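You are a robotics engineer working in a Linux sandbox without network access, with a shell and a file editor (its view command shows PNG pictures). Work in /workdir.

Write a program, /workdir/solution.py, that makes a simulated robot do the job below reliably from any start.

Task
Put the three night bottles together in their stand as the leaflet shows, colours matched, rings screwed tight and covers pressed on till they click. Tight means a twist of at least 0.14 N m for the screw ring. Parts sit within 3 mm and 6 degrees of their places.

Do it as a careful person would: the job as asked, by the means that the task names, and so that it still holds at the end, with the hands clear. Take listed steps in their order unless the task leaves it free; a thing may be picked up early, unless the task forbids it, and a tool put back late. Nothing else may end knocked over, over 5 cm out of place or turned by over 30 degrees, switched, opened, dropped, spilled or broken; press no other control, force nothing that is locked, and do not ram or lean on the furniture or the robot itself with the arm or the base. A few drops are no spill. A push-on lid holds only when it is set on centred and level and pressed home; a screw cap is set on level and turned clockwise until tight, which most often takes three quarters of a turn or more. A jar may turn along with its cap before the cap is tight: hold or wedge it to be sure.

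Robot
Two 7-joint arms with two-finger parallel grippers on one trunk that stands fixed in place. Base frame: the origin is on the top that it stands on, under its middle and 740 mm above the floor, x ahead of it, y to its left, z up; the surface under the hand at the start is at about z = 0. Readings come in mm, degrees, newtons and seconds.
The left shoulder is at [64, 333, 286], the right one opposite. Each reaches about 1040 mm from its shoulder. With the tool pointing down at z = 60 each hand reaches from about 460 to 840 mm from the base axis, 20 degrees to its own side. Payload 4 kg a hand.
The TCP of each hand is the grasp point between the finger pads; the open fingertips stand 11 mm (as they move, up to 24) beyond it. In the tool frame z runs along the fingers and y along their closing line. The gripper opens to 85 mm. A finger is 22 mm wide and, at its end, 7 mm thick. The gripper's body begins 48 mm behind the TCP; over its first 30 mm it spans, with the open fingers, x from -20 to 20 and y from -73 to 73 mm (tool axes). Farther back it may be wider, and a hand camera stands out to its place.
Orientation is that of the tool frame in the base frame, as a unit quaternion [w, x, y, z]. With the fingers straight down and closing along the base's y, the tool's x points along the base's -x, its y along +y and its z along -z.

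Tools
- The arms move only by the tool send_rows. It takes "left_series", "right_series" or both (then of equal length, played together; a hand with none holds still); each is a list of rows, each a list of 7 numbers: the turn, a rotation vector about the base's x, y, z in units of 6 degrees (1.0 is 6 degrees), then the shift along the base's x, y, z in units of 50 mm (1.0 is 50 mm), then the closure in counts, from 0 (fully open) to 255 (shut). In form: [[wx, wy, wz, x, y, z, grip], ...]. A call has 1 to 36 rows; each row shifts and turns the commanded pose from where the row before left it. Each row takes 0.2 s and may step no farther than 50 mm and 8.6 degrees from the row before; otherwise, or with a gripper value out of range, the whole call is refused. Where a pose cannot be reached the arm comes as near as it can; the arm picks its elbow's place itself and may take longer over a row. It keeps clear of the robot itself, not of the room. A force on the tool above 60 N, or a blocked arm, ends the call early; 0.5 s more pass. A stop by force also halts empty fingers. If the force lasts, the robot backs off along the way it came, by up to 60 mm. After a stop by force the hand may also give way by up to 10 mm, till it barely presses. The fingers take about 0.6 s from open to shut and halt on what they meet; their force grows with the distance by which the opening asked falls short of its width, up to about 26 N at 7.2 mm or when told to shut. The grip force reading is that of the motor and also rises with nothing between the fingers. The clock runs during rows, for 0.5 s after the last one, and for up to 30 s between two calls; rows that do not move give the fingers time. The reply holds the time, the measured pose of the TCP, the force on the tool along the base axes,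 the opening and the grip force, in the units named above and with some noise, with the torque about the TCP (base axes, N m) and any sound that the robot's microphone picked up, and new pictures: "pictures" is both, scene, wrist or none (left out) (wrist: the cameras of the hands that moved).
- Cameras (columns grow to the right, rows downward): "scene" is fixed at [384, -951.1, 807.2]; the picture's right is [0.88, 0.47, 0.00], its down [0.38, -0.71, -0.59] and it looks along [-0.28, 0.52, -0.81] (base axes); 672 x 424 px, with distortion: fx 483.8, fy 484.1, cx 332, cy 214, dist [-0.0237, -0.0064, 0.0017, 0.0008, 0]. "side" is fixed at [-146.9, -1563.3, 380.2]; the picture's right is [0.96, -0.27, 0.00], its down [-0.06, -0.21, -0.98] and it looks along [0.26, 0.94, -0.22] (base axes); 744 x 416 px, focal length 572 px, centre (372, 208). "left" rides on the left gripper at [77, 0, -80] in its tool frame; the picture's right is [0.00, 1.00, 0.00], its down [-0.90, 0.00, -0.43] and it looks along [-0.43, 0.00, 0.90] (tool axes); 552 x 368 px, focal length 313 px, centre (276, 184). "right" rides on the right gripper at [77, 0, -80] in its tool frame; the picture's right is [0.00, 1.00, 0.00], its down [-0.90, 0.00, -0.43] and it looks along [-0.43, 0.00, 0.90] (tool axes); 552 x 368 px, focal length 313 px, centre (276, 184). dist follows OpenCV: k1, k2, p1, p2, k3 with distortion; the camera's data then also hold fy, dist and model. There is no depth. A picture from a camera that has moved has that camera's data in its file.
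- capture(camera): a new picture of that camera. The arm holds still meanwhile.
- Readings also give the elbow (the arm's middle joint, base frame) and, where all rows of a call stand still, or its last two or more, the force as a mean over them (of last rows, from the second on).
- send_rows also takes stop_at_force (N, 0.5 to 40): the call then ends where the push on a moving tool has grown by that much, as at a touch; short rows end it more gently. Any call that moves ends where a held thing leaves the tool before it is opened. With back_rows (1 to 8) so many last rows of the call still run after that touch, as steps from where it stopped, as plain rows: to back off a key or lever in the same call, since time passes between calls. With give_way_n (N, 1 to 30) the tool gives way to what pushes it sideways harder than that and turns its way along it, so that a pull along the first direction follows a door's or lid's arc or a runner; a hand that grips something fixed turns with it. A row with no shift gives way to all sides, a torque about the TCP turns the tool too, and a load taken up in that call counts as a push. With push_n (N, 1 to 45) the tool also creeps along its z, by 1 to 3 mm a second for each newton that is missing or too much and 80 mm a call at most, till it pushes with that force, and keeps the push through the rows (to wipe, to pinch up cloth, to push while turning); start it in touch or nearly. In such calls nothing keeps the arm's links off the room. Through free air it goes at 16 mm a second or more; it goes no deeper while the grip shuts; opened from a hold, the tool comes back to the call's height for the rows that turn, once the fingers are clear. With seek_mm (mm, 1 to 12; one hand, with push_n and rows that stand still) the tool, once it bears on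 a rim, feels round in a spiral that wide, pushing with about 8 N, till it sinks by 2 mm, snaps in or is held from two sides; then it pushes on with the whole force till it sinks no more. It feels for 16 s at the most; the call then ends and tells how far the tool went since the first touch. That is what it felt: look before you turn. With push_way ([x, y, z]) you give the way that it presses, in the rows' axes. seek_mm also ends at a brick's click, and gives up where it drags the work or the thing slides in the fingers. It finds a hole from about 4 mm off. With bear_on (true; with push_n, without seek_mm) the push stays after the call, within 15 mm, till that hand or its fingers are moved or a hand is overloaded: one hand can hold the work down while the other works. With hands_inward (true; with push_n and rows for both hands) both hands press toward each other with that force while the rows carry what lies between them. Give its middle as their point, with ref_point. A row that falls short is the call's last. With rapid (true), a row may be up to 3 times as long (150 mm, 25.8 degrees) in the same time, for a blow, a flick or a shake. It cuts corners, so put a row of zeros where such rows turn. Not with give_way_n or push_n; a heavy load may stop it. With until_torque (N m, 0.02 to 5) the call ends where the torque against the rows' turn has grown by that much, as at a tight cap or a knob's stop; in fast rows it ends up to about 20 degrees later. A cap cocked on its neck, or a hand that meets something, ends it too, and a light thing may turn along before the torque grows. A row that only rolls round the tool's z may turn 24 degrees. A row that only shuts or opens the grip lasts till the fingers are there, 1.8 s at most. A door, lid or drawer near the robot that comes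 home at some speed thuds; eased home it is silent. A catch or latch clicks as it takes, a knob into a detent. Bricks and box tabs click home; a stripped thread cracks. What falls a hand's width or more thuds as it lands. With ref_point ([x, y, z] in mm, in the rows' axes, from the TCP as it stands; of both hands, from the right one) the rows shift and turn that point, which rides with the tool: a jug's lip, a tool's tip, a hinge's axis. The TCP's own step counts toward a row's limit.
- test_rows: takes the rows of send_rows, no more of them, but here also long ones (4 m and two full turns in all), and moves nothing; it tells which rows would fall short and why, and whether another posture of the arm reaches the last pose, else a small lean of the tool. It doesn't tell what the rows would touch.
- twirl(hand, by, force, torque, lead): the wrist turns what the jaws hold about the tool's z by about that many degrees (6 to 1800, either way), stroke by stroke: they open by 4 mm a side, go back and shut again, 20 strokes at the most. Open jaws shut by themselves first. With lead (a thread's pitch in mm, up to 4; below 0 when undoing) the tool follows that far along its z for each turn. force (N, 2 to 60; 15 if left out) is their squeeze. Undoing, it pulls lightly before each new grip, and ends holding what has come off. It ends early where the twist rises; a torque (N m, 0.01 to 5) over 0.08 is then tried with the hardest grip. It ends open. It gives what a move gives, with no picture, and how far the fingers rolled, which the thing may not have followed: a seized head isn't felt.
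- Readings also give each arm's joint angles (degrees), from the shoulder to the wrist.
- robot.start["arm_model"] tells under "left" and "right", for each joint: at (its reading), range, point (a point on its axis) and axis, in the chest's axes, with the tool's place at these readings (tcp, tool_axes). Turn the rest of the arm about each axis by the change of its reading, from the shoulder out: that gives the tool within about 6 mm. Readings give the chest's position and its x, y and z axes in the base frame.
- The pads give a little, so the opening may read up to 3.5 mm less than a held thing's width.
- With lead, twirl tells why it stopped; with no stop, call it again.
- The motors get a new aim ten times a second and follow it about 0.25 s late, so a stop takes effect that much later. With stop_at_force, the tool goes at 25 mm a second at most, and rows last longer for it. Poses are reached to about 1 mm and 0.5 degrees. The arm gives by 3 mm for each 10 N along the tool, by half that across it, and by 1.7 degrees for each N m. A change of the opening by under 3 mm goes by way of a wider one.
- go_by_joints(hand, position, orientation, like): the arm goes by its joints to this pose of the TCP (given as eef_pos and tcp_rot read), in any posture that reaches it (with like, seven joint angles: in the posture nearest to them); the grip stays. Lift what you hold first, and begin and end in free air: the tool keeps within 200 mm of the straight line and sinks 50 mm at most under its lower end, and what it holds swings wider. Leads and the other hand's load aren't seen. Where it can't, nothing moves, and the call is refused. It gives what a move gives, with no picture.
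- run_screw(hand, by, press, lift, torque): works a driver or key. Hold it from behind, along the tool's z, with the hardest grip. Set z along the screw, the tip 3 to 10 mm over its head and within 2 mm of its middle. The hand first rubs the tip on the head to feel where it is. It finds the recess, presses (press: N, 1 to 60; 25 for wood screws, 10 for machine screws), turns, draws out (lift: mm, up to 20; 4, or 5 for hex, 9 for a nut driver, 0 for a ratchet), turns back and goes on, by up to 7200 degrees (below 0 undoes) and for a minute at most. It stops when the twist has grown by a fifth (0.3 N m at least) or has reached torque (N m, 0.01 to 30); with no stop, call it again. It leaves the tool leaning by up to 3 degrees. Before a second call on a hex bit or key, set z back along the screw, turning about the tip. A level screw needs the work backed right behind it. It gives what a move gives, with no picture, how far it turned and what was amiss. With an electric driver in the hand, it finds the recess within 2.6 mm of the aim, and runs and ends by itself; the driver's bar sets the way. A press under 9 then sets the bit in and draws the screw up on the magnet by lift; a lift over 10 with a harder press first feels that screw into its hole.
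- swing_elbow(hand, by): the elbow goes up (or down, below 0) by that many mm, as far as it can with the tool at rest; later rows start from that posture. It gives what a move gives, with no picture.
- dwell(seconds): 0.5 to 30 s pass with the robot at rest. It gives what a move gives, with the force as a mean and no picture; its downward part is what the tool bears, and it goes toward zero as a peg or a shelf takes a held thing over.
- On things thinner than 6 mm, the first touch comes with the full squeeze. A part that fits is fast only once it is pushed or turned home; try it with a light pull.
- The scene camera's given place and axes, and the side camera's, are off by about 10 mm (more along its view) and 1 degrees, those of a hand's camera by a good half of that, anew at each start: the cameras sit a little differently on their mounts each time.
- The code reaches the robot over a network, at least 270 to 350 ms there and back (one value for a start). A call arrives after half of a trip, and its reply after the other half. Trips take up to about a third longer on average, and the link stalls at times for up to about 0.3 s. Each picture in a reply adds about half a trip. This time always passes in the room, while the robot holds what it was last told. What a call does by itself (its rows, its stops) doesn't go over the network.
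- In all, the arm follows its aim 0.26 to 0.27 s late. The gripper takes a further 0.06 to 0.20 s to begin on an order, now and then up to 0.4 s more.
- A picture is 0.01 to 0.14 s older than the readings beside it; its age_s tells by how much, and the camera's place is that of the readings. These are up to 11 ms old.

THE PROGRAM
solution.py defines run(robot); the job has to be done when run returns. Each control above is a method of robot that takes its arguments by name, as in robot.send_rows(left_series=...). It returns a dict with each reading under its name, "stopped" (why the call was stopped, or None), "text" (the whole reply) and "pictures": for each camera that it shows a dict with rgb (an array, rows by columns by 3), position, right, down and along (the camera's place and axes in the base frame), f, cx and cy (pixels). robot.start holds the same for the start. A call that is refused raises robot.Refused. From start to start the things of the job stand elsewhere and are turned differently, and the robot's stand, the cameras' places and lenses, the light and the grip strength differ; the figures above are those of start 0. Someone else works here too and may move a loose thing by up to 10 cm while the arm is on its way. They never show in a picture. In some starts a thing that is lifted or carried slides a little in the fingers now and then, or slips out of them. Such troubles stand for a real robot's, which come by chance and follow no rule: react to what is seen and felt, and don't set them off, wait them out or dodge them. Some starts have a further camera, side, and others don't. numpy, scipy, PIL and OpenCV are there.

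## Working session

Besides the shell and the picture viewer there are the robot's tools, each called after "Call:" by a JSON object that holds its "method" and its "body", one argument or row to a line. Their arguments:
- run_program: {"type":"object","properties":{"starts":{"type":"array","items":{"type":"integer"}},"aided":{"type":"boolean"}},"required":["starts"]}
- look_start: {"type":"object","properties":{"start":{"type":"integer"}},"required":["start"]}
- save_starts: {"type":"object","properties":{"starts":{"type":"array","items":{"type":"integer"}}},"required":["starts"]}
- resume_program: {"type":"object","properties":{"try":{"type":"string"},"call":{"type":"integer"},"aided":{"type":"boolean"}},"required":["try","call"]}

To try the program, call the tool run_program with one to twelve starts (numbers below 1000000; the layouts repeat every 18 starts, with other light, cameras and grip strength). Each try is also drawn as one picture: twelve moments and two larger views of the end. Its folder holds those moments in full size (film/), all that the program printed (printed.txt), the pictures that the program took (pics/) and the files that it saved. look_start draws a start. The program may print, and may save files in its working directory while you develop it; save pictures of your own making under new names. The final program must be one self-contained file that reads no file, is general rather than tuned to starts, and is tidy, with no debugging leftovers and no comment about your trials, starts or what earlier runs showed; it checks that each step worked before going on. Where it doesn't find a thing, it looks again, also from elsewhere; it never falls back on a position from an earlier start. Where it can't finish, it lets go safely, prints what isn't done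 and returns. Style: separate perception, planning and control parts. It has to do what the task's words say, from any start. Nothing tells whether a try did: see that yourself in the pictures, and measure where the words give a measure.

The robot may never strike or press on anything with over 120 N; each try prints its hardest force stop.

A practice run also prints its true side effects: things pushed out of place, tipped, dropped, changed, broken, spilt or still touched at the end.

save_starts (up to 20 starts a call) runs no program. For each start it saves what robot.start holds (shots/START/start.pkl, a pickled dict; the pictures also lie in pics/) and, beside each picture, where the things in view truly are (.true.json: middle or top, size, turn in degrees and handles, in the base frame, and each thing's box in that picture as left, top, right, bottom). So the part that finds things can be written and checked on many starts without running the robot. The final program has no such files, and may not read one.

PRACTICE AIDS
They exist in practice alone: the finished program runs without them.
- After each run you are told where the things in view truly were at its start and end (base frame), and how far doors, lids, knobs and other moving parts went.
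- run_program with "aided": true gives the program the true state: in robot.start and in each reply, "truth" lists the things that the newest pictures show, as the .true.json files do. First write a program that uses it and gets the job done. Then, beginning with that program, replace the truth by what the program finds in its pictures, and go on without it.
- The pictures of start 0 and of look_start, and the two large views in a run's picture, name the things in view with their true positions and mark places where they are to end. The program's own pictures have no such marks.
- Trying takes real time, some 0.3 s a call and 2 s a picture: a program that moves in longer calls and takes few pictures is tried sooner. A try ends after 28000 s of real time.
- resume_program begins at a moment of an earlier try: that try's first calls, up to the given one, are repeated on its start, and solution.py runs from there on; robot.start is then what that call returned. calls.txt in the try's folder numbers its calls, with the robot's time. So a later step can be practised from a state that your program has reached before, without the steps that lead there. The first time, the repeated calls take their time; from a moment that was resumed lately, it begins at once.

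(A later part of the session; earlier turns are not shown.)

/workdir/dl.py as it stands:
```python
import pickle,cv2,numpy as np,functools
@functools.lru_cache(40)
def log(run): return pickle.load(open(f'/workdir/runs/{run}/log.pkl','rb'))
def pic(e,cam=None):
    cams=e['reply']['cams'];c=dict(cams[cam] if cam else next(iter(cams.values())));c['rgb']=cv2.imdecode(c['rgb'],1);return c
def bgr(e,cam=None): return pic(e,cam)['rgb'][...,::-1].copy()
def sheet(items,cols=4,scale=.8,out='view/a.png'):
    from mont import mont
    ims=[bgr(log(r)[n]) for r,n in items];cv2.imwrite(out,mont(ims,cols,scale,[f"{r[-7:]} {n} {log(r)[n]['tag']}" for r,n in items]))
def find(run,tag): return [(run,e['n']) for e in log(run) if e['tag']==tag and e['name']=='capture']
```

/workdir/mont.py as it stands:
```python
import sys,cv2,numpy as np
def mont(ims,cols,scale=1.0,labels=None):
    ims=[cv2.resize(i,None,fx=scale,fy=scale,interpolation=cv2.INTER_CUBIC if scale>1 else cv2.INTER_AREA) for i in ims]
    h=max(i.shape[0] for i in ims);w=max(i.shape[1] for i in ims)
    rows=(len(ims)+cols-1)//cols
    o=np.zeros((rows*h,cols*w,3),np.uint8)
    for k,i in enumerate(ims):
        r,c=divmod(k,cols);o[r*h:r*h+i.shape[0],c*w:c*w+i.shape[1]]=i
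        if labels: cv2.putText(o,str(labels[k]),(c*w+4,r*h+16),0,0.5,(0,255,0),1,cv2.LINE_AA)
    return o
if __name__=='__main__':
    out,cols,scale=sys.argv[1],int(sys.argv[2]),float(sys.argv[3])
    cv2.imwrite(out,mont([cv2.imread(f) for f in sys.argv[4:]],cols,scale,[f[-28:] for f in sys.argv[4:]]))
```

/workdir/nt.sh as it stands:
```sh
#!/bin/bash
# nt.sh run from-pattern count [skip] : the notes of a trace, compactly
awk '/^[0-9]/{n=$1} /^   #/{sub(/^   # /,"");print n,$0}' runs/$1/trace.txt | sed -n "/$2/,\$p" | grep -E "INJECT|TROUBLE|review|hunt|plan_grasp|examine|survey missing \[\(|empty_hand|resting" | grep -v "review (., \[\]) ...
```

Call:
{"method": "run_program", "body": {
  "starts": [3,4,6,7,11,12,13,14],
  "aided": true
}}

```text
start 3: the program ran to its end; ended at 1827 s after 737 calls; force stops 0; side effects: none; picture: runs/024_start3/film.png
truly, at the start (base frame, mm): bottle stand middle [171.0, -335.0, 16.0], turned -89.0 degrees; night bottle middle [155.0, -19.0, 57.0], turned -76.0 degrees; vent tube middle [225.0, 77.0, 55.0], turned -76.0 degrees; silicone teat middle [70.0, -568.0, 23.0], turned -87.0 degrees; night bottle middle [173.0, -93.0, 57.0], turned -76.0 degrees; vent tube middle [244.0, 3.0, 55.0], turned -76.0 degrees; silicone teat middle [74.0, -644.0, 23.0], turned -87.0 degrees; night bottle middle [136.0, 55.0, 57.0], turned -76.0 degrees; vent tube middle [263.0, -70.0, 55.0], turned -76.0 degrees; silicone teat middle [79.0, -720.0, 23.0], turned -87.0 degrees; screw ring middle [153.0, -715.0, 14.0], turned 93.0 degrees; teat cover middle [224.0, -635.0, 28.0], turned 93.0 degrees; screw ring middle [145.0, -563.0, 14.0], turned 93.0 degrees; teat cover middle [228.0, -711.0, 28.0],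 turned 93.0 degrees; screw ring middle [149.0, -639.0, 14.0], turned 93.0 degrees; teat cover middle [220.0, -559.0, 28.0], turned 93.0 degrees
truly, at the end (base frame, mm): bottle stand middle [171.0, -335.0, 16.0], turned -89.0 degrees; night bottle middle [170.0, -246.0, 61.0], turned -122.0 degrees; vent tube middle [173.0, -423.0, 82.0], turned 167.0 degrees; silicone teat middle [172.0, -335.0, 135.0], turned 3.0 degrees; night bottle middle [172.0, -335.0, 61.0], turned -150.0 degrees; vent tube middle [172.0, -335.0, 82.0], turned -145.0 degrees; silicone teat middle [173.0, -423.0, 135.0], turned -47.0 degrees; night bottle middle [173.0, -424.0, 61.0], turned 155.0 degrees; vent tube middle [170.0, -246.0, 82.0], turned -102.0 degrees; silicone teat middle [170.0, -246.0, 135.0], turned 31.0 degrees; screw ring middle [170.0, -246.0, 112.0], turned 114.0 degrees; teat cover middle [170.0, -246.0, 137.0], turned -169.0 degrees; screw ring middle [172.0, -335.0, 112.0], turned 97.0 degrees; teat cover middle [172.0, -335.0, 137.0], turned 162.0 degrees; screw ring middle [173.0, -424.0, 112.0], turned 134.0 degrees; teat cover middle [173.0, -424.0, 137.0], turned 106.0 degrees
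INJECT ('carry', 'teat', 0) [ 208.5 -469.9  182.5]
Setback with the teat for the yellow well: the held thing left the tool.
Setback with the teat for the yellow well: the fingers met something on the way down.
Setback with the teat for the yellow well: the fingers met something on the way down.
Setback with the teat for the yellow well: the fingers met something on the way down.
Setback with the teat for the yellow well: the fingers met something on the way down.
Setback with the teat for the yellow well: it has to be taken up afresh.
INJECT ('carry', 'ring', 1) [ 182.4 -564.7  200.4]
Setback with the ring for the purple well: the held thing left the tool.
Setback with the ring for the purple well: it has to be taken up afresh.
Setback with the ring for the purple well: it has to be taken up afresh.
sim 1827 calls 738 real 2187 MB 354

start 4: the program ran to its end; ended at 1254 s after 539 calls; force stops 0; side effects: none; picture: runs/024_start4/film.png
truly, at the start (base frame, mm): bottle stand middle [189.0, -344.0, 16.0], turned -82.0 degrees; night bottle middle [167.0, -46.0, 57.0], turned -76.0 degrees; vent tube middle [239.0, 50.0, 55.0], turned -76.0 degrees; silicone teat middle [103.0, -550.0, 23.0], turned -91.0 degrees; night bottle middle [185.0, -120.0, 57.0], turned -76.0 degrees; vent tube middle [257.0, -24.0, 55.0], turned -76.0 degrees; silicone teat middle [101.0, -626.0, 23.0], turned -91.0 degrees; night bottle middle [149.0, 28.0, 57.0], turned -76.0 degrees; vent tube middle [274.0, -98.0, 55.0], turned -76.0 degrees; silicone teat middle [100.0, -702.0, 23.0], turned -91.0 degrees; screw ring middle [175.0, -704.0, 14.0], turned 89.0 degrees; teat cover middle [251.0, -629.0, 28.0], turned 89.0 degrees; screw ring middle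 [177.0, -552.0, 14.0], turned 89.0 degrees; teat cover middle [250.0, -705.0, 28.0], turned 89.0 degrees; screw ring middle [176.0, -628.0, 14.0], turned 89.0 degrees; teat cover middle [252.0, -553.0, 28.0], turned 89.0 degrees
truly, at the end (base frame, mm): bottle stand middle [189.0, -344.0, 16.0], turned -82.0 degrees; night bottle middle [177.0, -256.0, 61.0], turned -152.0 degrees; vent tube middle [202.0, -431.0, 82.0], turned 173.0 degrees; silicone teat middle [177.0, -256.0, 135.0], turned 32.0 degrees; night bottle middle [189.0, -345.0, 61.0], turned -126.0 degrees; vent tube middle [189.0, -345.0, 82.0], turned -152.0 degrees; silicone teat middle [188.0, -344.0, 135.0], turned -23.0 degrees; night bottle middle [202.0, -431.0, 61.0], turned 160.0 degrees; vent tube middle [177.0, -256.0, 82.0], turned -103.0 degrees; silicone teat middle [202.0, -431.0, 135.0], turned -51.0 degrees; screw ring middle [177.0, -256.0, 112.0], turned -78.0 degrees; teat cover middle [177.0, -256.0, 137.0], turned 179.0 degrees; screw ring middle [189.0, -345.0, 112.0], turned 15.0 degrees; teat cover middle [189.0, -345.0, 137.0], turned 150.0 degrees; screw ring middle [202.0, -431.0, 112.0], turned -16.0 degrees; teat cover middle [202.0, -431.0, 137.0], turned 11.0 degrees
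Setback with the bottle for the yellow well: it is no longer where it was.
Setback with the bottle for the yellow well: it is no longer where it was.
Setback with the bottle for the red well: it is no longer where it was.
Setback with the teat for the yellow well: it is no longer where it was.
INJECT ('carry', 'ring', 0) [ 282.4 -368.8  200.4]
Setback with the ring for the yellow well: the held thing left the tool.
INJECT ('carry', 'cover', 2) [ 253.4 -554.3  211.3]
Setback with the cover for the purple well: the held thing left the tool.
Setback with the cover for the purple well: it has to be taken up afresh.
sim 1254 calls 540 real 1670 MB 328

start 6: the program ran to its end; ended at 1368 s after 509 calls; force stops 0; side effects: none; picture: runs/024_start6/film.png
truly, at the start (base frame, mm): bottle stand middle [186.0, -318.0, 16.0], turned -90.0 degrees; night bottle middle [159.0, -34.0, 57.0], turned -93.0 degrees; vent tube middle [255.0, 38.0, 55.0], turned -93.0 degrees; silicone teat middle [74.0, -591.0, 23.0], turned -82.0 degrees; night bottle middle [155.0, -110.0, 57.0], turned -93.0 degrees; vent tube middle [251.0, -38.0, 55.0], turned -93.0 degrees; silicone teat middle [85.0, -666.0, 23.0], turned -82.0 degrees; night bottle middle [163.0, 42.0, 57.0], turned -93.0 degrees; vent tube middle [247.0, -114.0, 55.0], turned -93.0 degrees; silicone teat middle [96.0, -741.0, 23.0], turned -82.0 degrees; screw ring middle [170.0, -730.0, 14.0], turned 98.0 degrees; teat cover middle [233.0, -644.0, 28.0], turned 98.0 degrees; screw ring middle [148.0, -580.0, 14.0], turned 98.0 degrees; teat cover middle [244.0, -720.0, 28.0], turned 98.0 degrees; screw ring middle [159.0, -655.0, 14.0], turned 98.0 degrees; teat cover middle [222.0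, -569.0, 28.0], turned 98.0 degrees
truly, at the end (base frame, mm): bottle stand middle [185.0, -318.0, 16.0], turned -90.0 degrees; night bottle middle [186.0, -229.0, 61.0], turned -138.0 degrees; vent tube middle [255.0, 37.0, 55.0], turned -93.0 degrees; silicone teat middle [186.0, -230.0, 135.0], turned 28.0 degrees; night bottle middle [184.0, -77.0, 30.0], turned 172.0 degrees; vent tube middle [185.0, -407.0, 82.0], turned 171.0 degrees; silicone teat middle [185.0, -407.0, 135.0], turned -40.0 degrees; night bottle middle [185.0, -407.0, 61.0], turned 155.0 degrees; vent tube middle [186.0, -230.0, 82.0], turned -116.0 degrees; silicone teat middle [96.0, -741.0, 23.0], turned -82.0 degrees; screw ring middle [186.0, -229.0, 112.0], turned 149.0 degrees; teat cover middle [186.0, -229.0, 137.0], turned -164.0 degrees; screw ring middle [148.0, -580.0, 14.0], turned 98.0 degrees; teat cover middle [244.0, -720.0, 28.0], turned 98.0 degrees; screw ring middle [185.0, -407.0, 112.0], turned 82.0 degrees; teat cover middle [185.0, -407.0, 137.0], turned 122.0 degrees
INJECT ('carry', 'bottle', 1) [ 188.6 -160.4  242. ]
Setback with the bottle for the red well: the held thing left the tool.
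Setback with the bottle for the red well: the fingers can't get at it.
Setback with the bottle for the red well: the fingers can't get at it.
Setback with the bottle for the red well: the fingers can't get at it.
Setback with the bottle for the red well: the fingers can't get at it.
Setback with the bottle for the red well: the fingers can't get at it.
Setback with the bottle for the red well: the fingers can't get at it.
Setback with the bottle for the red well: the fingers can't get at it.
Setback with the bottle for the red well: the fingers can't get at it.
Setback with the bottle for the red well: the fingers can't get at it.
Not done: the red bottle, as its bottle could not be fitted: the fingers can't get at it.
sim 1368 calls 510 real 1736 MB 345

start 7: the program ran to its end; ended at 2163 s after 893 calls; force stops 0; side effects: none; picture: runs/024_start7/film.png
truly, at the start (base frame, mm): bottle stand middle [161.0, 156.0, 16.0], turned -87.0 degrees; night bottle middle [174.0, 504.0, 57.0], turned -94.0 degrees; vent tube middle [270.0, 574.0, 55.0], turned -94.0 degrees; silicone teat middle [107.0, -47.0, 23.0], turned -90.0 degrees; night bottle middle [169.0, 428.0, 57.0], turned -94.0 degrees; vent tube middle [265.0, 498.0, 55.0], turned -94.0 degrees; silicone teat middle [107.0, -123.0, 23.0], turned -90.0 degrees; night bottle middle [179.0, 580.0, 57.0], turned -94.0 degrees; vent tube middle [260.0, 422.0, 55.0], turned -94.0 degrees; silicone teat middle [106.0, -199.0, 23.0], turned -90.0 degrees; screw ring middle [181.0, -199.0, 14.0], turned 90.0 degrees; teat cover middle [257.0, -124.0, 28.0], turned 90.0 degrees; screw ring middle [182.0, -47.0, 14.0], turned 90.0 degrees; teat cover middle [256.0, -200.0, 28.0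], turned 90.0 degrees; screw ring middle [182.0, -123.0, 14.0], turned 90.0 degrees; teat cover middle [257.0, -48.0, 28.0], turned 90.0 degrees
truly, at the end (base frame, mm): bottle stand middle [161.0, 155.0, 16.0], turned -87.0 degrees; night bottle middle [157.0, 243.0, 61.0], turned 162.0 degrees; vent tube middle [166.0, 66.0, 82.0], turned -92.0 degrees; silicone teat middle [157.0, 242.0, 135.0], turned -71.0 degrees; night bottle middle [161.0, 154.0, 61.0], turned 155.0 degrees; vent tube middle [160.0, 154.0, 82.0], turned 139.0 degrees; silicone teat middle [160.0, 154.0, 135.0], turned 34.0 degrees; night bottle middle [166.0, 66.0, 61.0], turned 124.0 degrees; vent tube middle [157.0, 243.0, 82.0], turned -170.0 degrees; silicone teat middle [166.0, 66.0, 135.0], turned -157.0 degrees; screw ring middle [157.0, 243.0, 112.0], turned -15.0 degrees; teat cover middle [157.0, 243.0, 137.0], turned 114.0 degrees; screw ring middle [161.0, 154.0, 112.0], turned -22.0 degrees; teat cover middle [161.0, 154.0, 137.0], turned 107.0 degrees; screw ring middle [166.0, 66.0, 112.0], turned -119.0 degrees; teat cover middle [166.0, 66.0, 137.0], turned 107.0 degrees
Setback with the vent for the purple well: stopped in row 24 (left hand): the held thing left the tool.
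Setback with the vent for the purple well: the vent doesn't show in the fingers as it should.
INJECT ('carry', 'teat', 1) [ 111.7 -121.8  202.3]
Setback with the teat for the red well: the held thing left the tool.
Setback with the teat for the red well: it has to be taken up afresh.
Setback with the teat for the red well: it has to be taken up afresh.
Setback with the teat for the red well: stopped in row 16 (left hand): the held thing left the tool.
Setback with the teat for the red well: it has to be taken up afresh.
Setback with the teat for the red well: stopped in row 33 (left hand): the held thing left the tool.
Setback with the teat for the purple well: it has to be taken up afresh.
Setback with the teat for the purple well: stopped in row 16 (left hand): the held thing left the tool.
Setback with the teat for the purple well: the fingers met something on the way down.
Setback with the teat for the purple well: the fingers met something on the way down.
Setback with the teat for the red well: the fingers met something on the way down.
Setback with the teat for the red well: the fingers met something on the way down.
INJECT ('carry', 'ring', 2) [170.4  55.7 220.6]
Setback with the ring for the purple well: the held thing left the tool.
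sim 2163 calls 894 real 2537 MB 385

start 11: the program ran to its end; ended at 2020 s after 853 calls; force stops 0; side effects: none; picture: runs/024_start11/film.png
truly, at the start (base frame, mm): bottle stand middle [195.0, -343.0, 16.0], turned -78.0 degrees; night bottle middle [175.0, 4.0, 57.0], turned -89.0 degrees; vent tube middle [266.0, 82.0, 55.0], turned -89.0 degrees; silicone teat middle [77.0, -562.0, 23.0], turned -87.0 degrees; night bottle middle [177.0, -72.0, 57.0], turned -89.0 degrees; vent tube middle [267.0, 6.0, 55.0], turned -89.0 degrees; silicone teat middle [81.0, -638.0, 23.0], turned -87.0 degrees; night bottle middle [174.0, 80.0, 57.0], turned -89.0 degrees; vent tube middle [269.0, -70.0, 55.0], turned -89.0 degrees; silicone teat middle [84.0, -714.0, 23.0], turned -87.0 degrees; screw ring middle [159.0, -710.0, 14.0], turned 93.0 degrees; teat cover middle [231.0, -631.0, 28.0], turned 93.0 degrees; screw ring middle [152.0, -558.0, 14.0], turned 93.0 degrees; teat cover middle [234.0, -707.0, 28.0], turned 93.0 degrees; screw ring middle [156.0, -634.0, 14.0], turned 93.0 degrees; teat cover middle [227.0, -555.0, 28.0], turned 93.0 degrees
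truly, at the end (base frame, mm): bottle stand middle [195.0, -343.0, 16.0], turned -78.0 degrees; night bottle middle [177.0, -256.0, 61.0], turned -141.0 degrees; vent tube middle [213.0, -429.0, 82.0], turned 167.0 degrees; silicone teat middle [177.0, -256.0, 135.0], turned 17.0 degrees; night bottle middle [195.0, -342.0, 61.0], turned -167.0 degrees; vent tube middle [195.0, -342.0, 82.0], turned 75.0 degrees; silicone teat middle [195.0, -342.0, 135.0], turned -16.0 degrees; night bottle middle [213.0, -429.0, 61.0], turned 160.0 degrees; vent tube middle [177.0, -256.0, 82.0], turned -124.0 degrees; silicone teat middle [213.0, -429.0, 135.0], turned -42.0 degrees; screw ring middle [177.0, -256.0, 112.0], turned 144.0 degrees; teat cover middle [453.0, -132.0, 24.0], turned -71.0 degrees; screw ring middle [195.0, -342.0, 112.0], turned 14.0 degrees; teat cover middle [195.0, -342.0, 137.0], turned 154.0 degrees; screw ring middle [213.0, -429.0, 112.0], turned 77.0 degrees; teat cover middle [213.0, -429.0, 137.0], turned 116.0 degrees
INJECT ('carry', 'vent', 1) [ 288.3 -239.1  258.2]
Setback with the vent for the red well: the held thing left the tool.
INJECT ('carry', 'cover', 0) [ 250.4 -300.5  199.3]
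Setback with the cover for the yellow well: the held thing left the tool.
Setback with the cover for the yellow well: it doesn't keep still.
Setback with the cover for the yellow well: it is nowhere to be seen.
Setback with the cover for the yellow well: it is nowhere to be seen.
Setback with the cover for the yellow well: it is nowhere to be seen.
Setback with the cover for the yellow well: it is nowhere to be seen.
Setback with the cover for the yellow well: it is nowhere to be seen.
Setback with the cover for the yellow well: it is nowhere to be seen.
Setback with the cover for the yellow well: it is nowhere to be seen.
Setback with the cover for the yellow well: it is no longer where it was.
Not done: the yellow bottle, as its cover could not be fitted: it is no longer where it was.
sim 2020 calls 854 real 2297 MB 420

start 12: the program ran to its end; ended at 2023 s after 717 calls; force stops 0; side effects: none; picture: runs/024_start12/film.png
truly, at the start (base frame, mm): bottle stand middle [196.0, -346.0, 16.0], turned -99.0 degrees; night bottle middle [170.0, -19.0, 57.0], turned -97.0 degrees; vent tube middle [270.0, 46.0, 55.0], turned -97.0 degrees; silicone teat middle [94.0, -554.0, 23.0], turned -89.0 degrees; night bottle middle [161.0, -95.0, 57.0], turned -97.0 degrees; vent tube middle [261.0, -30.0, 55.0], turned -97.0 degrees; silicone teat middle [94.0, -630.0, 23.0], turned -89.0 degrees; night bottle middle [178.0, 56.0, 57.0], turned -97.0 degrees; vent tube middle [252.0, -105.0, 55.0], turned -97.0 degrees; silicone teat middle [95.0, -706.0, 23.0], turned -89.0 degrees; screw ring middle [170.0, -705.0, 14.0], turned 91.0 degrees; teat cover middle [244.0, -628.0, 28.0], turned 91.0 degrees; screw ring middle [169.0, -553.0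, 14.0], turned 91.0 degrees; teat cover middle [245.0, -704.0, 28.0], turned 91.0 degrees; screw ring middle [169.0, -629.0, 14.0], turned 91.0 degrees; teat cover middle [244.0, -552.0, 28.0], turned 91.0 degrees
truly, at the end (base frame, mm): bottle stand middle [197.0, -346.0, 16.0], turned -99.0 degrees; night bottle middle [211.0, -259.0, 61.0], turned -154.0 degrees; vent tube middle [270.0, 46.0, 55.0], turned -97.0 degrees; silicone teat middle [211.0, -259.0, 135.0], turned 10.0 degrees; night bottle middle [197.0, -346.0, 61.0], turned 180.0 degrees; vent tube middle [197.0, -345.0, 82.0], turned -171.0 degrees; silicone teat middle [197.0, -345.0, 135.0], turned -26.0 degrees; night bottle middle [665.0, -63.0, 26.0], turned 150.0 degrees; vent tube middle [211.0, -258.0, 82.0], turned -129.0 degrees; silicone teat middle [95.0, -706.0, 23.0], turned -90.0 degrees; screw ring middle [211.0, -259.0, 112.0], turned 51.0 degrees; teat cover middle [211.0, -259.0, 137.0], turned 174.0 degrees; screw ring middle [197.0, -346.0, 112.0], turned 102.0 degrees; teat cover middle [197.0, -346.0, 137.0], turned 128.0 degrees; screw ring middle [169.0, -629.0, 14.0], turned 90.0 degrees; teat cover middle [244.0, -552.0, 28.0], turned 90.0 degrees
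INJECT ('carry', 'bottle', 2) [ 267.3 -389.3  239.8]
Setback with the bottle for the purple well: the held thing left the tool.
Setback with the bottle for the purple well: it is nowhere to be seen.
Setback with the bottle for the purple well: it is nowhere to be seen.
Setback with the bottle for the purple well: it is nowhere to be seen.
Setback with the bottle for the purple well: it is nowhere to be seen.
Setback with the bottle for the purple well: it is nowhere to be seen.
INJECT ('hover', 'ring', 1) [ 200.9 -345.1  156.2]
Setback with the ring for the red well: the held thing left the tool.
Setback with the bottle for the purple well: it is nowhere to be seen.
Setback with the bottle for the purple well: it is nowhere to be seen.
Setback with the bottle for the purple well: it is nowhere to be seen.
Setback with the bottle for the purple well: it is nowhere to be seen.
Not done: the purple bottle, as its bottle could not be fitted: it is nowhere to be seen.
sim 2023 calls 718 real 2449 MB 461

start 13: the program ran to its end; ended at 1076 s after 468 calls; force stops 0; side effects: none; picture: runs/024_start13/film.png
truly, at the start (base frame, mm): bottle stand middle [177.0, -323.0, 16.0], turned -88.0 degrees; night bottle middle [165.0, -34.0, 57.0], turned -90.0 degrees; vent tube middle [258.0, 41.0, 55.0], turned -90.0 degrees; silicone teat middle [85.0, -566.0, 23.0], turned -87.0 degrees; night bottle middle [165.0, -110.0, 57.0], turned -90.0 degrees; vent tube middle [257.0, -35.0, 55.0], turned -90.0 degrees; silicone teat middle [90.0, -642.0, 23.0], turned -87.0 degrees; night bottle middle [166.0, 42.0, 57.0], turned -90.0 degrees; vent tube middle [257.0, -111.0, 55.0], turned -90.0 degrees; silicone teat middle [94.0, -718.0, 23.0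], turned -87.0 degrees; screw ring middle [169.0, -713.0, 14.0], turned 93.0 degrees; teat cover middle [239.0, -633.0, 28.0], turned 93.0 degrees; screw ring middle [160.0, -562.0, 14.0], turned 93.0 degrees; teat cover middle [244.0, -709.0, 28.0], turned 93.0 degrees; screw ring middle [164.0, -638.0, 14.0], turned 93.0 degrees; teat cover middle [235.0, -557.0, 28.0], turned 93.0 degrees
truly, at the end (base frame, mm): bottle stand middle [178.0, -323.0, 16.0], turned -88.0 degrees; night bottle middle [174.0, -235.0, 61.0], turned -129.0 degrees; vent tube middle [182.0, -411.0, 82.0], turned 170.0 degrees; silicone teat middle [173.0, -235.0, 135.0], turned 34.0 degrees; night bottle middle [178.0, -323.0, 61.0], turned -164.0 degrees; vent tube middle [179.0, -324.0, 82.0], turned -154.0 degrees; silicone teat middle [182.0, -411.0, 135.0], turned -104.0 degrees; night bottle middle [182.0, -411.0, 61.0], turned 154.0 degrees; vent tube middle [173.0, -235.0, 82.0], turned -133.0 degrees; silicone teat middle [179.0, -324.0, 135.0], turned 13.0 degrees; screw ring middle [174.0, -235.0, 112.0], turned 76.0 degrees; teat cover middle [174.0, -235.0, 137.0], turned -165.0 degrees; screw ring middle [178.0, -323.0, 112.0], turned 35.0 degrees; teat cover middle [178.0, -323.0, 137.0], turned -172.0 degrees; screw ring middle [182.0, -411.0, 112.0], turned -14.0 degrees; teat cover middle [182.0, -411.0, 137.0], turned 111.0 degrees
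INJECT ('carry', 'vent', 0) [ 259.7 -109.6  235.9]
Setback with the vent for the yellow well: the held thing left the tool.
INJECT ('hover', 'teat', 1) [ 185.2 -322.6  169.3]
Setback with the teat for the red well: the held thing left the tool.
Setback with the teat for the red well: it has to be taken up afresh.
sim 1076 calls 469 real 1548 MB 305

start 14: the program ran to its end; ended at 978 s after 431 calls; force stops 0; side effects: none; picture: runs/024_start14/film.png
truly, at the start (base frame, mm): bottle stand middle [179.0, -332.0, 16.0], turned -96.0 degrees; night bottle middle [152.0, -15.0, 57.0], turned -97.0 degrees; vent tube middle [253.0, 49.0, 55.0], turned -97.0 degrees; silicone teat middle [81.0, -576.0, 23.0], turned -80.0 degrees; night bottle middle [143.0, -90.0, 57.0], turned -97.0 degrees; vent tube middle [244.0, -27.0, 55.0], turned -97.0 degrees; silicone teat middle [95.0, -651.0, 23.0], turned -80.0 degrees; night bottle middle [162.0, 60.0, 57.0], turned -97.0 degrees; vent tube middle [234.0, -102.0, 55.0], turned -97.0 degrees; silicone teat middle [109.0, -726.0, 23.0], turned -80.0 degrees; screw ring middle [182.0, -712.0, 14.0], turned 100.0 degrees; teat cover middle [243.0, -624.0, 28.0], turned 100.0 degrees; screw ring middle [155.0, -563.0, 14.0], turned 100.0 degrees; teat cover middle [256.0, -699.0, 28.0], turned 100.0 degrees; screw ring middle [169.0, -638.0, 14.0], turned 100.0 degrees; teat cover middle [229.0, -549.0, 28.0], turned 100.0 degrees
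truly, at the end (base frame, mm): bottle stand middle [180.0, -332.0, 16.0], turned -96.0 degrees; night bottle middle [189.0, -244.0, 61.0], turned -141.0 degrees; vent tube middle [171.0, -420.0, 82.0], turned 149.0 degrees; silicone teat middle [190.0, -244.0, 135.0], turned 28.0 degrees; night bottle middle [181.0, -332.0, 61.0], turned -179.0 degrees; vent tube middle [181.0, -332.0, 82.0], turned -168.0 degrees; silicone teat middle [181.0, -332.0, 135.0], turned -7.0 degrees; night bottle middle [172.0, -420.0, 61.0], turned 141.0 degrees; vent tube middle [190.0, -244.0, 82.0], turned -122.0 degrees; silicone teat middle [172.0, -420.0, 135.0], turned -64.0 degrees; screw ring middle [189.0, -244.0, 112.0], turned 116.0 degrees; teat cover middle [189.0, -244.0, 137.0], turned -168.0 degrees; screw ring middle [181.0, -332.0, 112.0], turned 19.0 degrees; teat cover middle [181.0, -332.0, 137.0], turned 137.0 degrees; screw ring middle [172.0, -420.0, 112.0], turned 59.0 degrees; teat cover middle [172.0, -420.0, 137.0], turned 90.0 degrees
INJECT ('hover', 'vent', 2) [ 179.7 -421.5  232.2]
Setback with the vent for the purple well: the held thing left the tool.
Setback with the ring for the yellow well: the fingers closed to 0 mm.
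INJECT ('carry', 'cover', 1) [ 254.5 -687.   219.3]
Setback with the cover for the red well: the held thing left the tool.
sim 978 calls 432 real 1427 MB 308
```

```bash
cd /workdir; python3 - <<'E'
import cv2,glob
from mont import mont
ims=[cv2.imread(sorted(glob.glob(f'runs/024_start{k}/film/*.png'))[i]) for k,i in((12,11),(6,11),(11,11),(7,11))]
cv2.imwrite('view/a.png',mont(ims,2,.95,['12','6','11','7']))
E
```

```text
(no output)
```

View /workdir/view/a.png

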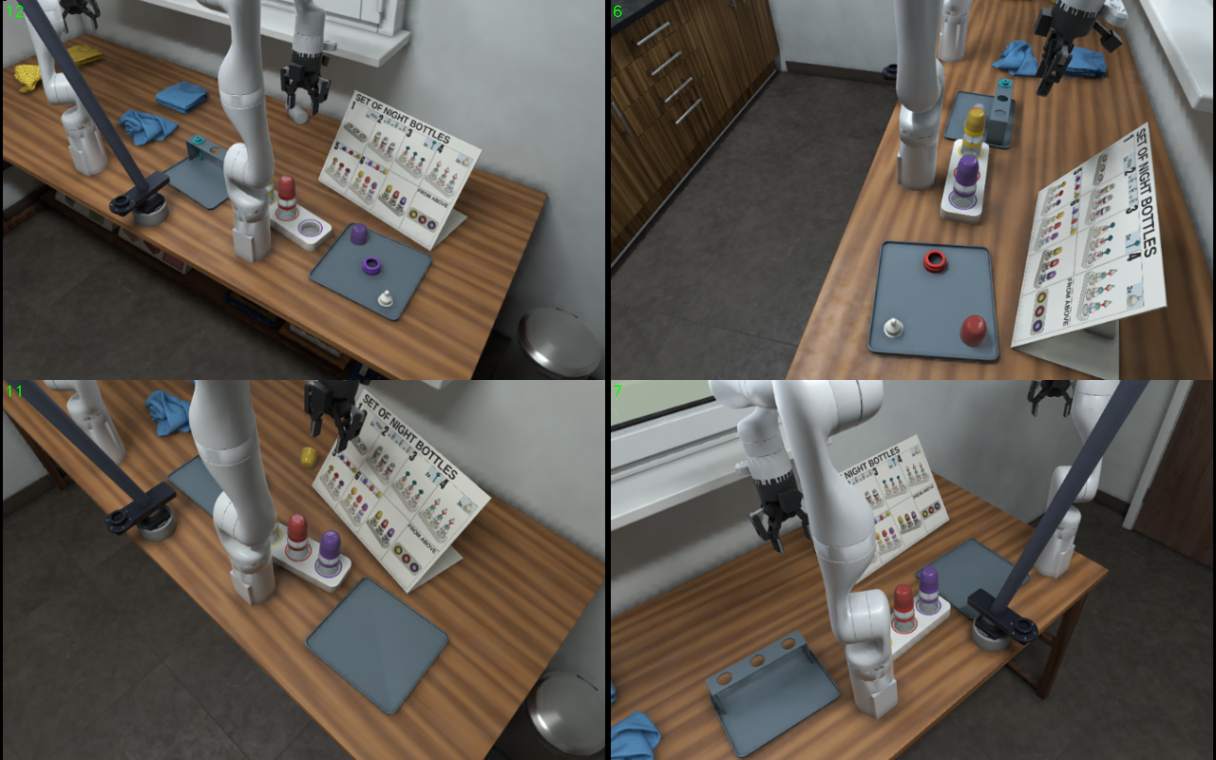

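```bash
cd /workdir; ./nt.sh 024_start3 INJECT 34; grep -B5 "met something" runs/024_start3/trace.txt | grep " pick " | cut -c1-150
```

```text
133 INJECT drop ('carry', 'teat', 0, 0.55) teat [208.5 -469.9 182.5]
135 TROUBLE hover the held thing left the tool
176 hunt ['teat [240.8 -512.6 18.1] 101']
176 G False low=3.2 az=63 lean=24 slant=78
180 examine True teat err=[0.8 0.5 -0.1] tilt=101.0/101
183 TROUBLE pick the fingers met something on the way down
221 hunt ['teat [240.8 -512.8 18.1] 102']
221 G False low=3.2 az=-118 lean=25 slant=78
225 examine True teat err=[0.6 1.6 -1. ] tilt=99.7/102
228 TROUBLE pick the fingers met something on the way down
269 hunt ['teat [240.3 -512.5 18.2] 102']
269 G False low=3.2 az=63 lean=24 slant=78
273 examine True teat err=[0.4 0.6 0.3] tilt=101.9/102
276 TROUBLE pick the fingers met something on the way down
314 hunt ['teat [240.8 -512.7 17.9] 103']
314 G False low=3.2 az=-114 lean=26 slant=78
318 examine True teat err=[0.7 0.6 -0.2] tilt=102.2/104
321 TROUBLE pick the fingers met something on the way down
361 hunt ['teat [240.6 -512.4 17.8] 103']
361 G False low=3.2 az=66 lean=26 slant=78
365 examine True teat err=[0.6 0.6 -0.3] tilt=103.2/104
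379 G True low=3.2 az=-66 lean=25 slant=25
389 examine True teat err=[0. 0.2 0.4] tilt=0.0/0
389 G True low=3.2 az=-66 lean=25 slant=25
393 examine True teat err=[0.1 0.1 0.4] tilt=0.0/0
405 G True low=3.2 az=-90 lean=25 slant=25
409 examine True teat err=[0.3 0.3 0.4] tilt=0.0/0
409 G True low=3.2 az=-90 lean=25 slant=25
413 examine True teat err=[0.2 0.7 0.1] tilt=0.0/0
425 G True low=1.5 az=-24 lean=25 slant=25
429 examine True red ring err=[0.2 0.3 0.6] tilt=0.0/0
429 G True low=1.5 az=-102 lean=25 slant=25
433 examine True red ring err=[-0.5 0.1 0.4] tilt=0.0/0
467 G True low=1.5 az=-120 lean=25 slant=25
181 [445s/633] pick send {'stop_at_force': 5.0} p=[245.5, -507.6, 40.5] F=[0.3, -0.8, -0.2] w=40.7 q3=4.9  
182 [447s/637] pick send {'stop_at_force': 5.0} p=[243.8, -509.8, 36.4] F=[0.3, -0.2, -0.4] w=40.7 q3=6.2 stopped in row 3 (right hand): the force on 
183 [448s/639] pick send  p=[255.3, -492.4, 84.4] F=[0.3, -0.1, -0.7] w=40.7 q3=-3.7  
   # TROUBLE pick the fingers met something on the way down
226 [577s/801] pick send {'stop_at_force': 5.0} p=[244.9, -507.7, 43.0] F=[0.0, -0.7, 1.2] w=40.7 q3=20.9  
227 [579s/804] pick send {'stop_at_force': 5.0} p=[244.4, -510.0, 36.6] F=[0.5, -0.2, -0.1] w=40.7 q3=21.8 stopped in row 3 (right hand): the force on
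228 [580s/805] pick send  p=[256.5, -492.5, 83.1] F=[-0.6, 0.2, 0.0] w=40.7 q3=16.7  
   # TROUBLE pick the fingers met something on the way down
274 [712s/981] pick send {'stop_at_force': 5.0} p=[245.5, -507.1, 41.0] F=[-0.2, -0.3, -0.1] w=40.7 q3=10.4  
275 [714s/983] pick send {'stop_at_force': 5.0} p=[244.9, -509.3, 36.2] F=[0.7, 0.4, 0.3] w=40.7 q3=10.7 stopped in row 3 (right hand): the force on t
276 [715s/985] pick send  p=[255.2, -491.9, 83.8] F=[1.1, 0.1, 0.5] w=40.7 q3=2.7  
   # TROUBLE pick the fingers met something on the way down
319 [843s/1134] pick send {'stop_at_force': 5.0} p=[245.9, -507.5, 42.8] F=[-0.6, 0.4, -0.3] w=40.7 q3=16.6  
320 [844s/1136] pick send {'stop_at_force': 5.0} p=[244.0, -509.4, 36.0] F=[0.7, -0.2, 0.0] w=40.7 q3=19.5 stopped in row 3 (right hand): the force on
321 [846s/1137] pick send  p=[256.2, -490.3, 82.8] F=[-0.5, -0.3, 0.6] w=40.7 q3=10.6  
   # TROUBLE pick the fingers met something on the way down
```

```bash
cd /workdir; ./nt.sh 024_start7 "INJECT" 62 | cut -c1-110
```

```text
239 INJECT drop ('carry', 'teat', 1, 0.35) teat [111.7 -121.8 202.3]
241 TROUBLE hover the held thing left the tool
275 hunt ['teat [97.9 -155.7 13.9] 111']
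275 G False low=28 az=-108 lean=14 slant=125
279 examine True teat err=[-0.9 -1.3 0.9] tilt=110.9/112
321 hunt ['teat [295.7 54.7 10.4] 111']
321 G False low=3.2 az=-121 lean=21 slant=90
325 examine True teat err=[0. -1.3 -0.7] tilt=111.9/112
338 TROUBLE empty_hand stopped in row 16 (left hand): the held thing left the tool
376 hunt ['teat [361.5 259.5 10.6] 111']
376 G False low=3.2 az=-70 lean=22 slant=90
380 examine True teat err=[-0.6 0.1 -1.3] tilt=111.2/112
390 TROUBLE empty_hand stopped in row 33 (left hand): the held thing left the tool
421 hunt []
455 hunt ['teat [396.8 394.3 9.7] 111']
455 G False low=3.2 az=89 lean=33 slant=78
464 examine True teat err=[0.1 -0.4 -0.9] tilt=111.6/112
477 G True low=3.2 az=-36 lean=25 slant=25
487 examine True teat err=[0.2 -0.9 0.7] tilt=0.0/0
487 G True low=3.2 az=-42 lean=25 slant=25
491 examine True teat err=[0. -0.8 0.5] tilt=0.0/0
496 TROUBLE hover stopped in row 16 (left hand): the held thing left the tool
519 hunt []
519 G True low=3.2 az=-24 lean=15 slant=15
523 examine True teat err=[-0.4 -1. 0.4] tilt=0.0/0
526 TROUBLE pick the fingers met something on the way down
546 hunt []
546 G True low=3.2 az=-24 lean=15 slant=15
551 examine True teat err=[-0.5 -0.9 0.5] tilt=0.0/0
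554 TROUBLE pick the fingers met something on the way down
575 hunt []
575 G True low=1.5 az=-36 lean=25 slant=25
579 examine True yellow ring err=[-0.4 -1.1 0. ] tilt=0.0/0
613 G True low=9 az=-66 lean=25 slant=25
617 examine True yellow cover err=[-0.3 -0.9 0. ] tilt=0.0/0
629 G True low=3.2 az=-36 lean=35 slant=35
635 examine True teat err=[0.1 -1.2 0.9] tilt=0.0/0
638 TROUBLE pick the fingers met something on the way down
663 hunt []
663 G True low=3.2 az=-6 lean=25 slant=25
667 examine True teat err=[0. -1.1 0.7] tilt=0.0/0
670 TROUBLE pick the fingers met something on the way down
690 hunt []
690 G True low=3.2 az=-48 lean=15 slant=15
695 examine True teat err=[-0. -1.2 0.9] tilt=0.0/0
708 G True low=3.2 az=12 lean=25 slant=25
712 examine True teat err=[0.2 -1.4 0.4] tilt=0.0/0
725 G True low=1.5 az=-36 lean=25 slant=25
729 examine True red ring err=[0.4 -1.3 0.7] tilt=0.0/0
763 G True low=1.5 az=-72 lean=25 slant=25
767 examine True purple ring err=[-0.6 -0.8 0.4] tilt=0.0/0
772 INJECT drop ('carry', 'ring', 2, 0.9) purple ring [170.4 55.7 220.6]
774 TROUBLE hover the held thing left the tool
795 review (3, ['purple ring [167.1 64.8 131.4] 38 err=[0.1 -0.2 0.4] tilt=37.8/38'])
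795 hunt ['purple ring [169.1 58.8 139.4] 38']
795 G True low=1.5 az=105 lean=13 slant=25
800 examine True purple ring err=[-0.1 -0.2 0.3] tilt=37.9/38
835 G True low=9 az=-78 lean=25 slant=25
839 examine True red cover err=[-0.1 -0.5 -0.4] tilt=0.0/0
860 G True low=9 az=-60 lean=25 slant=25
864 examine True purple cover err=[0.1 -0.8 -0.1] tilt=0.0/0
```

```bash
cd /workdir; python3 - <<'E'
from dl import *
L=log('024_start7');c=[e['n'] for e in L if e['name']=='capture']
near=lambda n:min(c,key=lambda k:abs(k-n))
sheet([('024_start3',180),('024_start3',178)]+[('024_start7',near(n)) for n in (279,325,380,464,487,491,521,523,670,695)],4,.62)
E
sed -n '/^523 /,/^527 /p; /^325 /,/^339 /p; /^491 /,/^497 /p' runs/024_start7/trace.txt | cut -c1-140 | sed 's/ send / /'
```

```text
325 pic look_closely
   # pin_down 0.87 (array([296.1,  54.7,  10.2]), 112)
   # examine True teat err=[ 0.  -1.3 -0.7] tilt=111.9/112
326 [846s/1142] pick {'stop_at_force': 5.0} p=[293.5, 50.0, 36.1] F=[-0.3, 0.3, -0.4] w=41.6 q3=-9.6  
327 [848s/1143] pick {'stop_at_force': 5.0} p=[294.9, 52.7, 27.5] F=[-0.4, -0.4, 0.6] w=41.6 q3=-9.0  
328 [850s/1145] pick  p=[294.8, 52.7, 27.6] F=[-0.4, 0.3, -0.2] w=28.6 q3=-9.0  
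329 [851s/1146] lift_free  p=[294.9, 53.6, 40.1] F=[0.3, 0.6, -0.8] w=28.6 q3=-9.8  
   # lift_free True
   # ===== teat red
330 [856s/1154] empty_hand  p=[308.7, 90.5, 220.5] F=[-0.1, 0.6, 0.5] w=28.6 q3=-9.8  
331 [858s/1157] empty_hand  p=[327.1, 143.8, 219.5] F=[-0.7, -0.3, 0.6] w=28.6 q3=-2.1  
332 [861s/1159] empty_hand  p=[340.0, 194.6, 220.3] F=[-1.0, -0.3, 0.4] w=28.6 q3=5.0  
333 [863s/1161] empty_hand  p=[349.8, 242.8, 218.9] F=[0.4, -0.1, -0.3] w=28.6 q3=14.0  
334 [865s/1164] empty_hand  p=[357.2, 286.5, 219.5] F=[1.1, 0.0, -0.1] w=28.6 q3=21.0  
335 [867s/1167] empty_hand  p=[360.6, 327.2, 219.2] F=[-0.2, -0.8, 0.3] w=28.6 q3=27.9  
336 [868s/1168] empty_hand  p=[361.2, 339.6, 219.6] F=[-0.8, -0.9, 0.5] w=28.6 q3=30.3  
337 [870s/1170] empty_hand  p=[362.0, 338.6, 160.0] F=[-0.1, 0.3, -0.4] w=28.6 q3=29.4  
338 [874s/1174] empty_hand {'stop_at_force': 3.0} p=[361.6, 339.3, 106.1] F=[0.8, -0.7, -0.4] w=0.0 q3=36.7 stopped in row 16 (left han
   # TROUBLE empty_hand stopped in row 16 (left hand): the held thing left the tool
   # ===== teat red
339 [875s/1175] empty_hand  p=[361.6, 339.7, 106.0] F=[-0.7, 0.6, 0.2] w=39.9 q3=36.7  
491 pic look_closely
   # pin_down 0.84 (array([295.1, 216.1,  19.5]), 1)
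   # examine True teat err=[ 0.  -0.8  0.5] tilt=0.0/0
492 [1270s/1562] pick {'stop_at_force': 5.0} p=[296.1, 214.5, 40.1] F=[-0.1, 0.3, 0.3] w=41.5 q3=-9.8  
493 [1271s/1563] pick {'stop_at_force': 5.0} p=[295.9, 215.7, 28.4] F=[0.0, 0.1, 0.6] w=41.5 q3=-9.3  
494 [1273s/1564] pick  p=[296.6, 215.6, 28.7] F=[0.3, -1.1, 2.0] w=28.7 q3=-9.3  
495 [1274s/1565] lift_free  p=[295.8, 214.9, 41.7] F=[-0.4, -0.1, -0.3] w=28.7 q3=-9.8  
   # lift_free True
496 [1278s/1569] hover  p=[165.4, 65.7, 194.6] F=[-0.1, 1.1, -0.4] w=0.1 q3=-30.4 stopped in row 16 (left hand): the held thing left th
   # TROUBLE hover stopped in row 16 (left hand): the held thing left the tool
   # ===== teat purple
497 [1279s/1569] empty_hand  p=[165.6, 66.0, 194.3] F=[1.0, -0.2, 0.0] w=39.8 q3=-30.4  
523 pic look_closely
   # pin_down 0.82 (array([231.7,  23.9,  19.5]), 1)
   # examine True teat err=[-0.4 -1.   0.4] tilt=0.0/0
524 [1345s/1626] pick {'stop_at_force': 5.0} p=[232.7, 23.5, 37.0] F=[0.0, -1.0, 0.2] w=41.0 q3=-14.4  
525 [1346s/1628] pick {'stop_at_force': 5.0} p=[232.8, 22.9, 35.3] F=[0.7, 0.3, 1.2] w=41.0 q3=-14.4 stopped in row 3 (left hand): the 
526 [1347s/1630] pick  p=[231.9, 24.1, 84.4] F=[-1.1, 0.7, 0.4] w=41.0 q3=-15.5  
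   # TROUBLE pick the fingers met something on the way down
   # ===== teat purple
527 [1348s/1631] empty_hand  p=[231.8, 24.0, 83.9] F=[-0.4, 0.2, -0.5] w=41.0 q3=-15.5  
```

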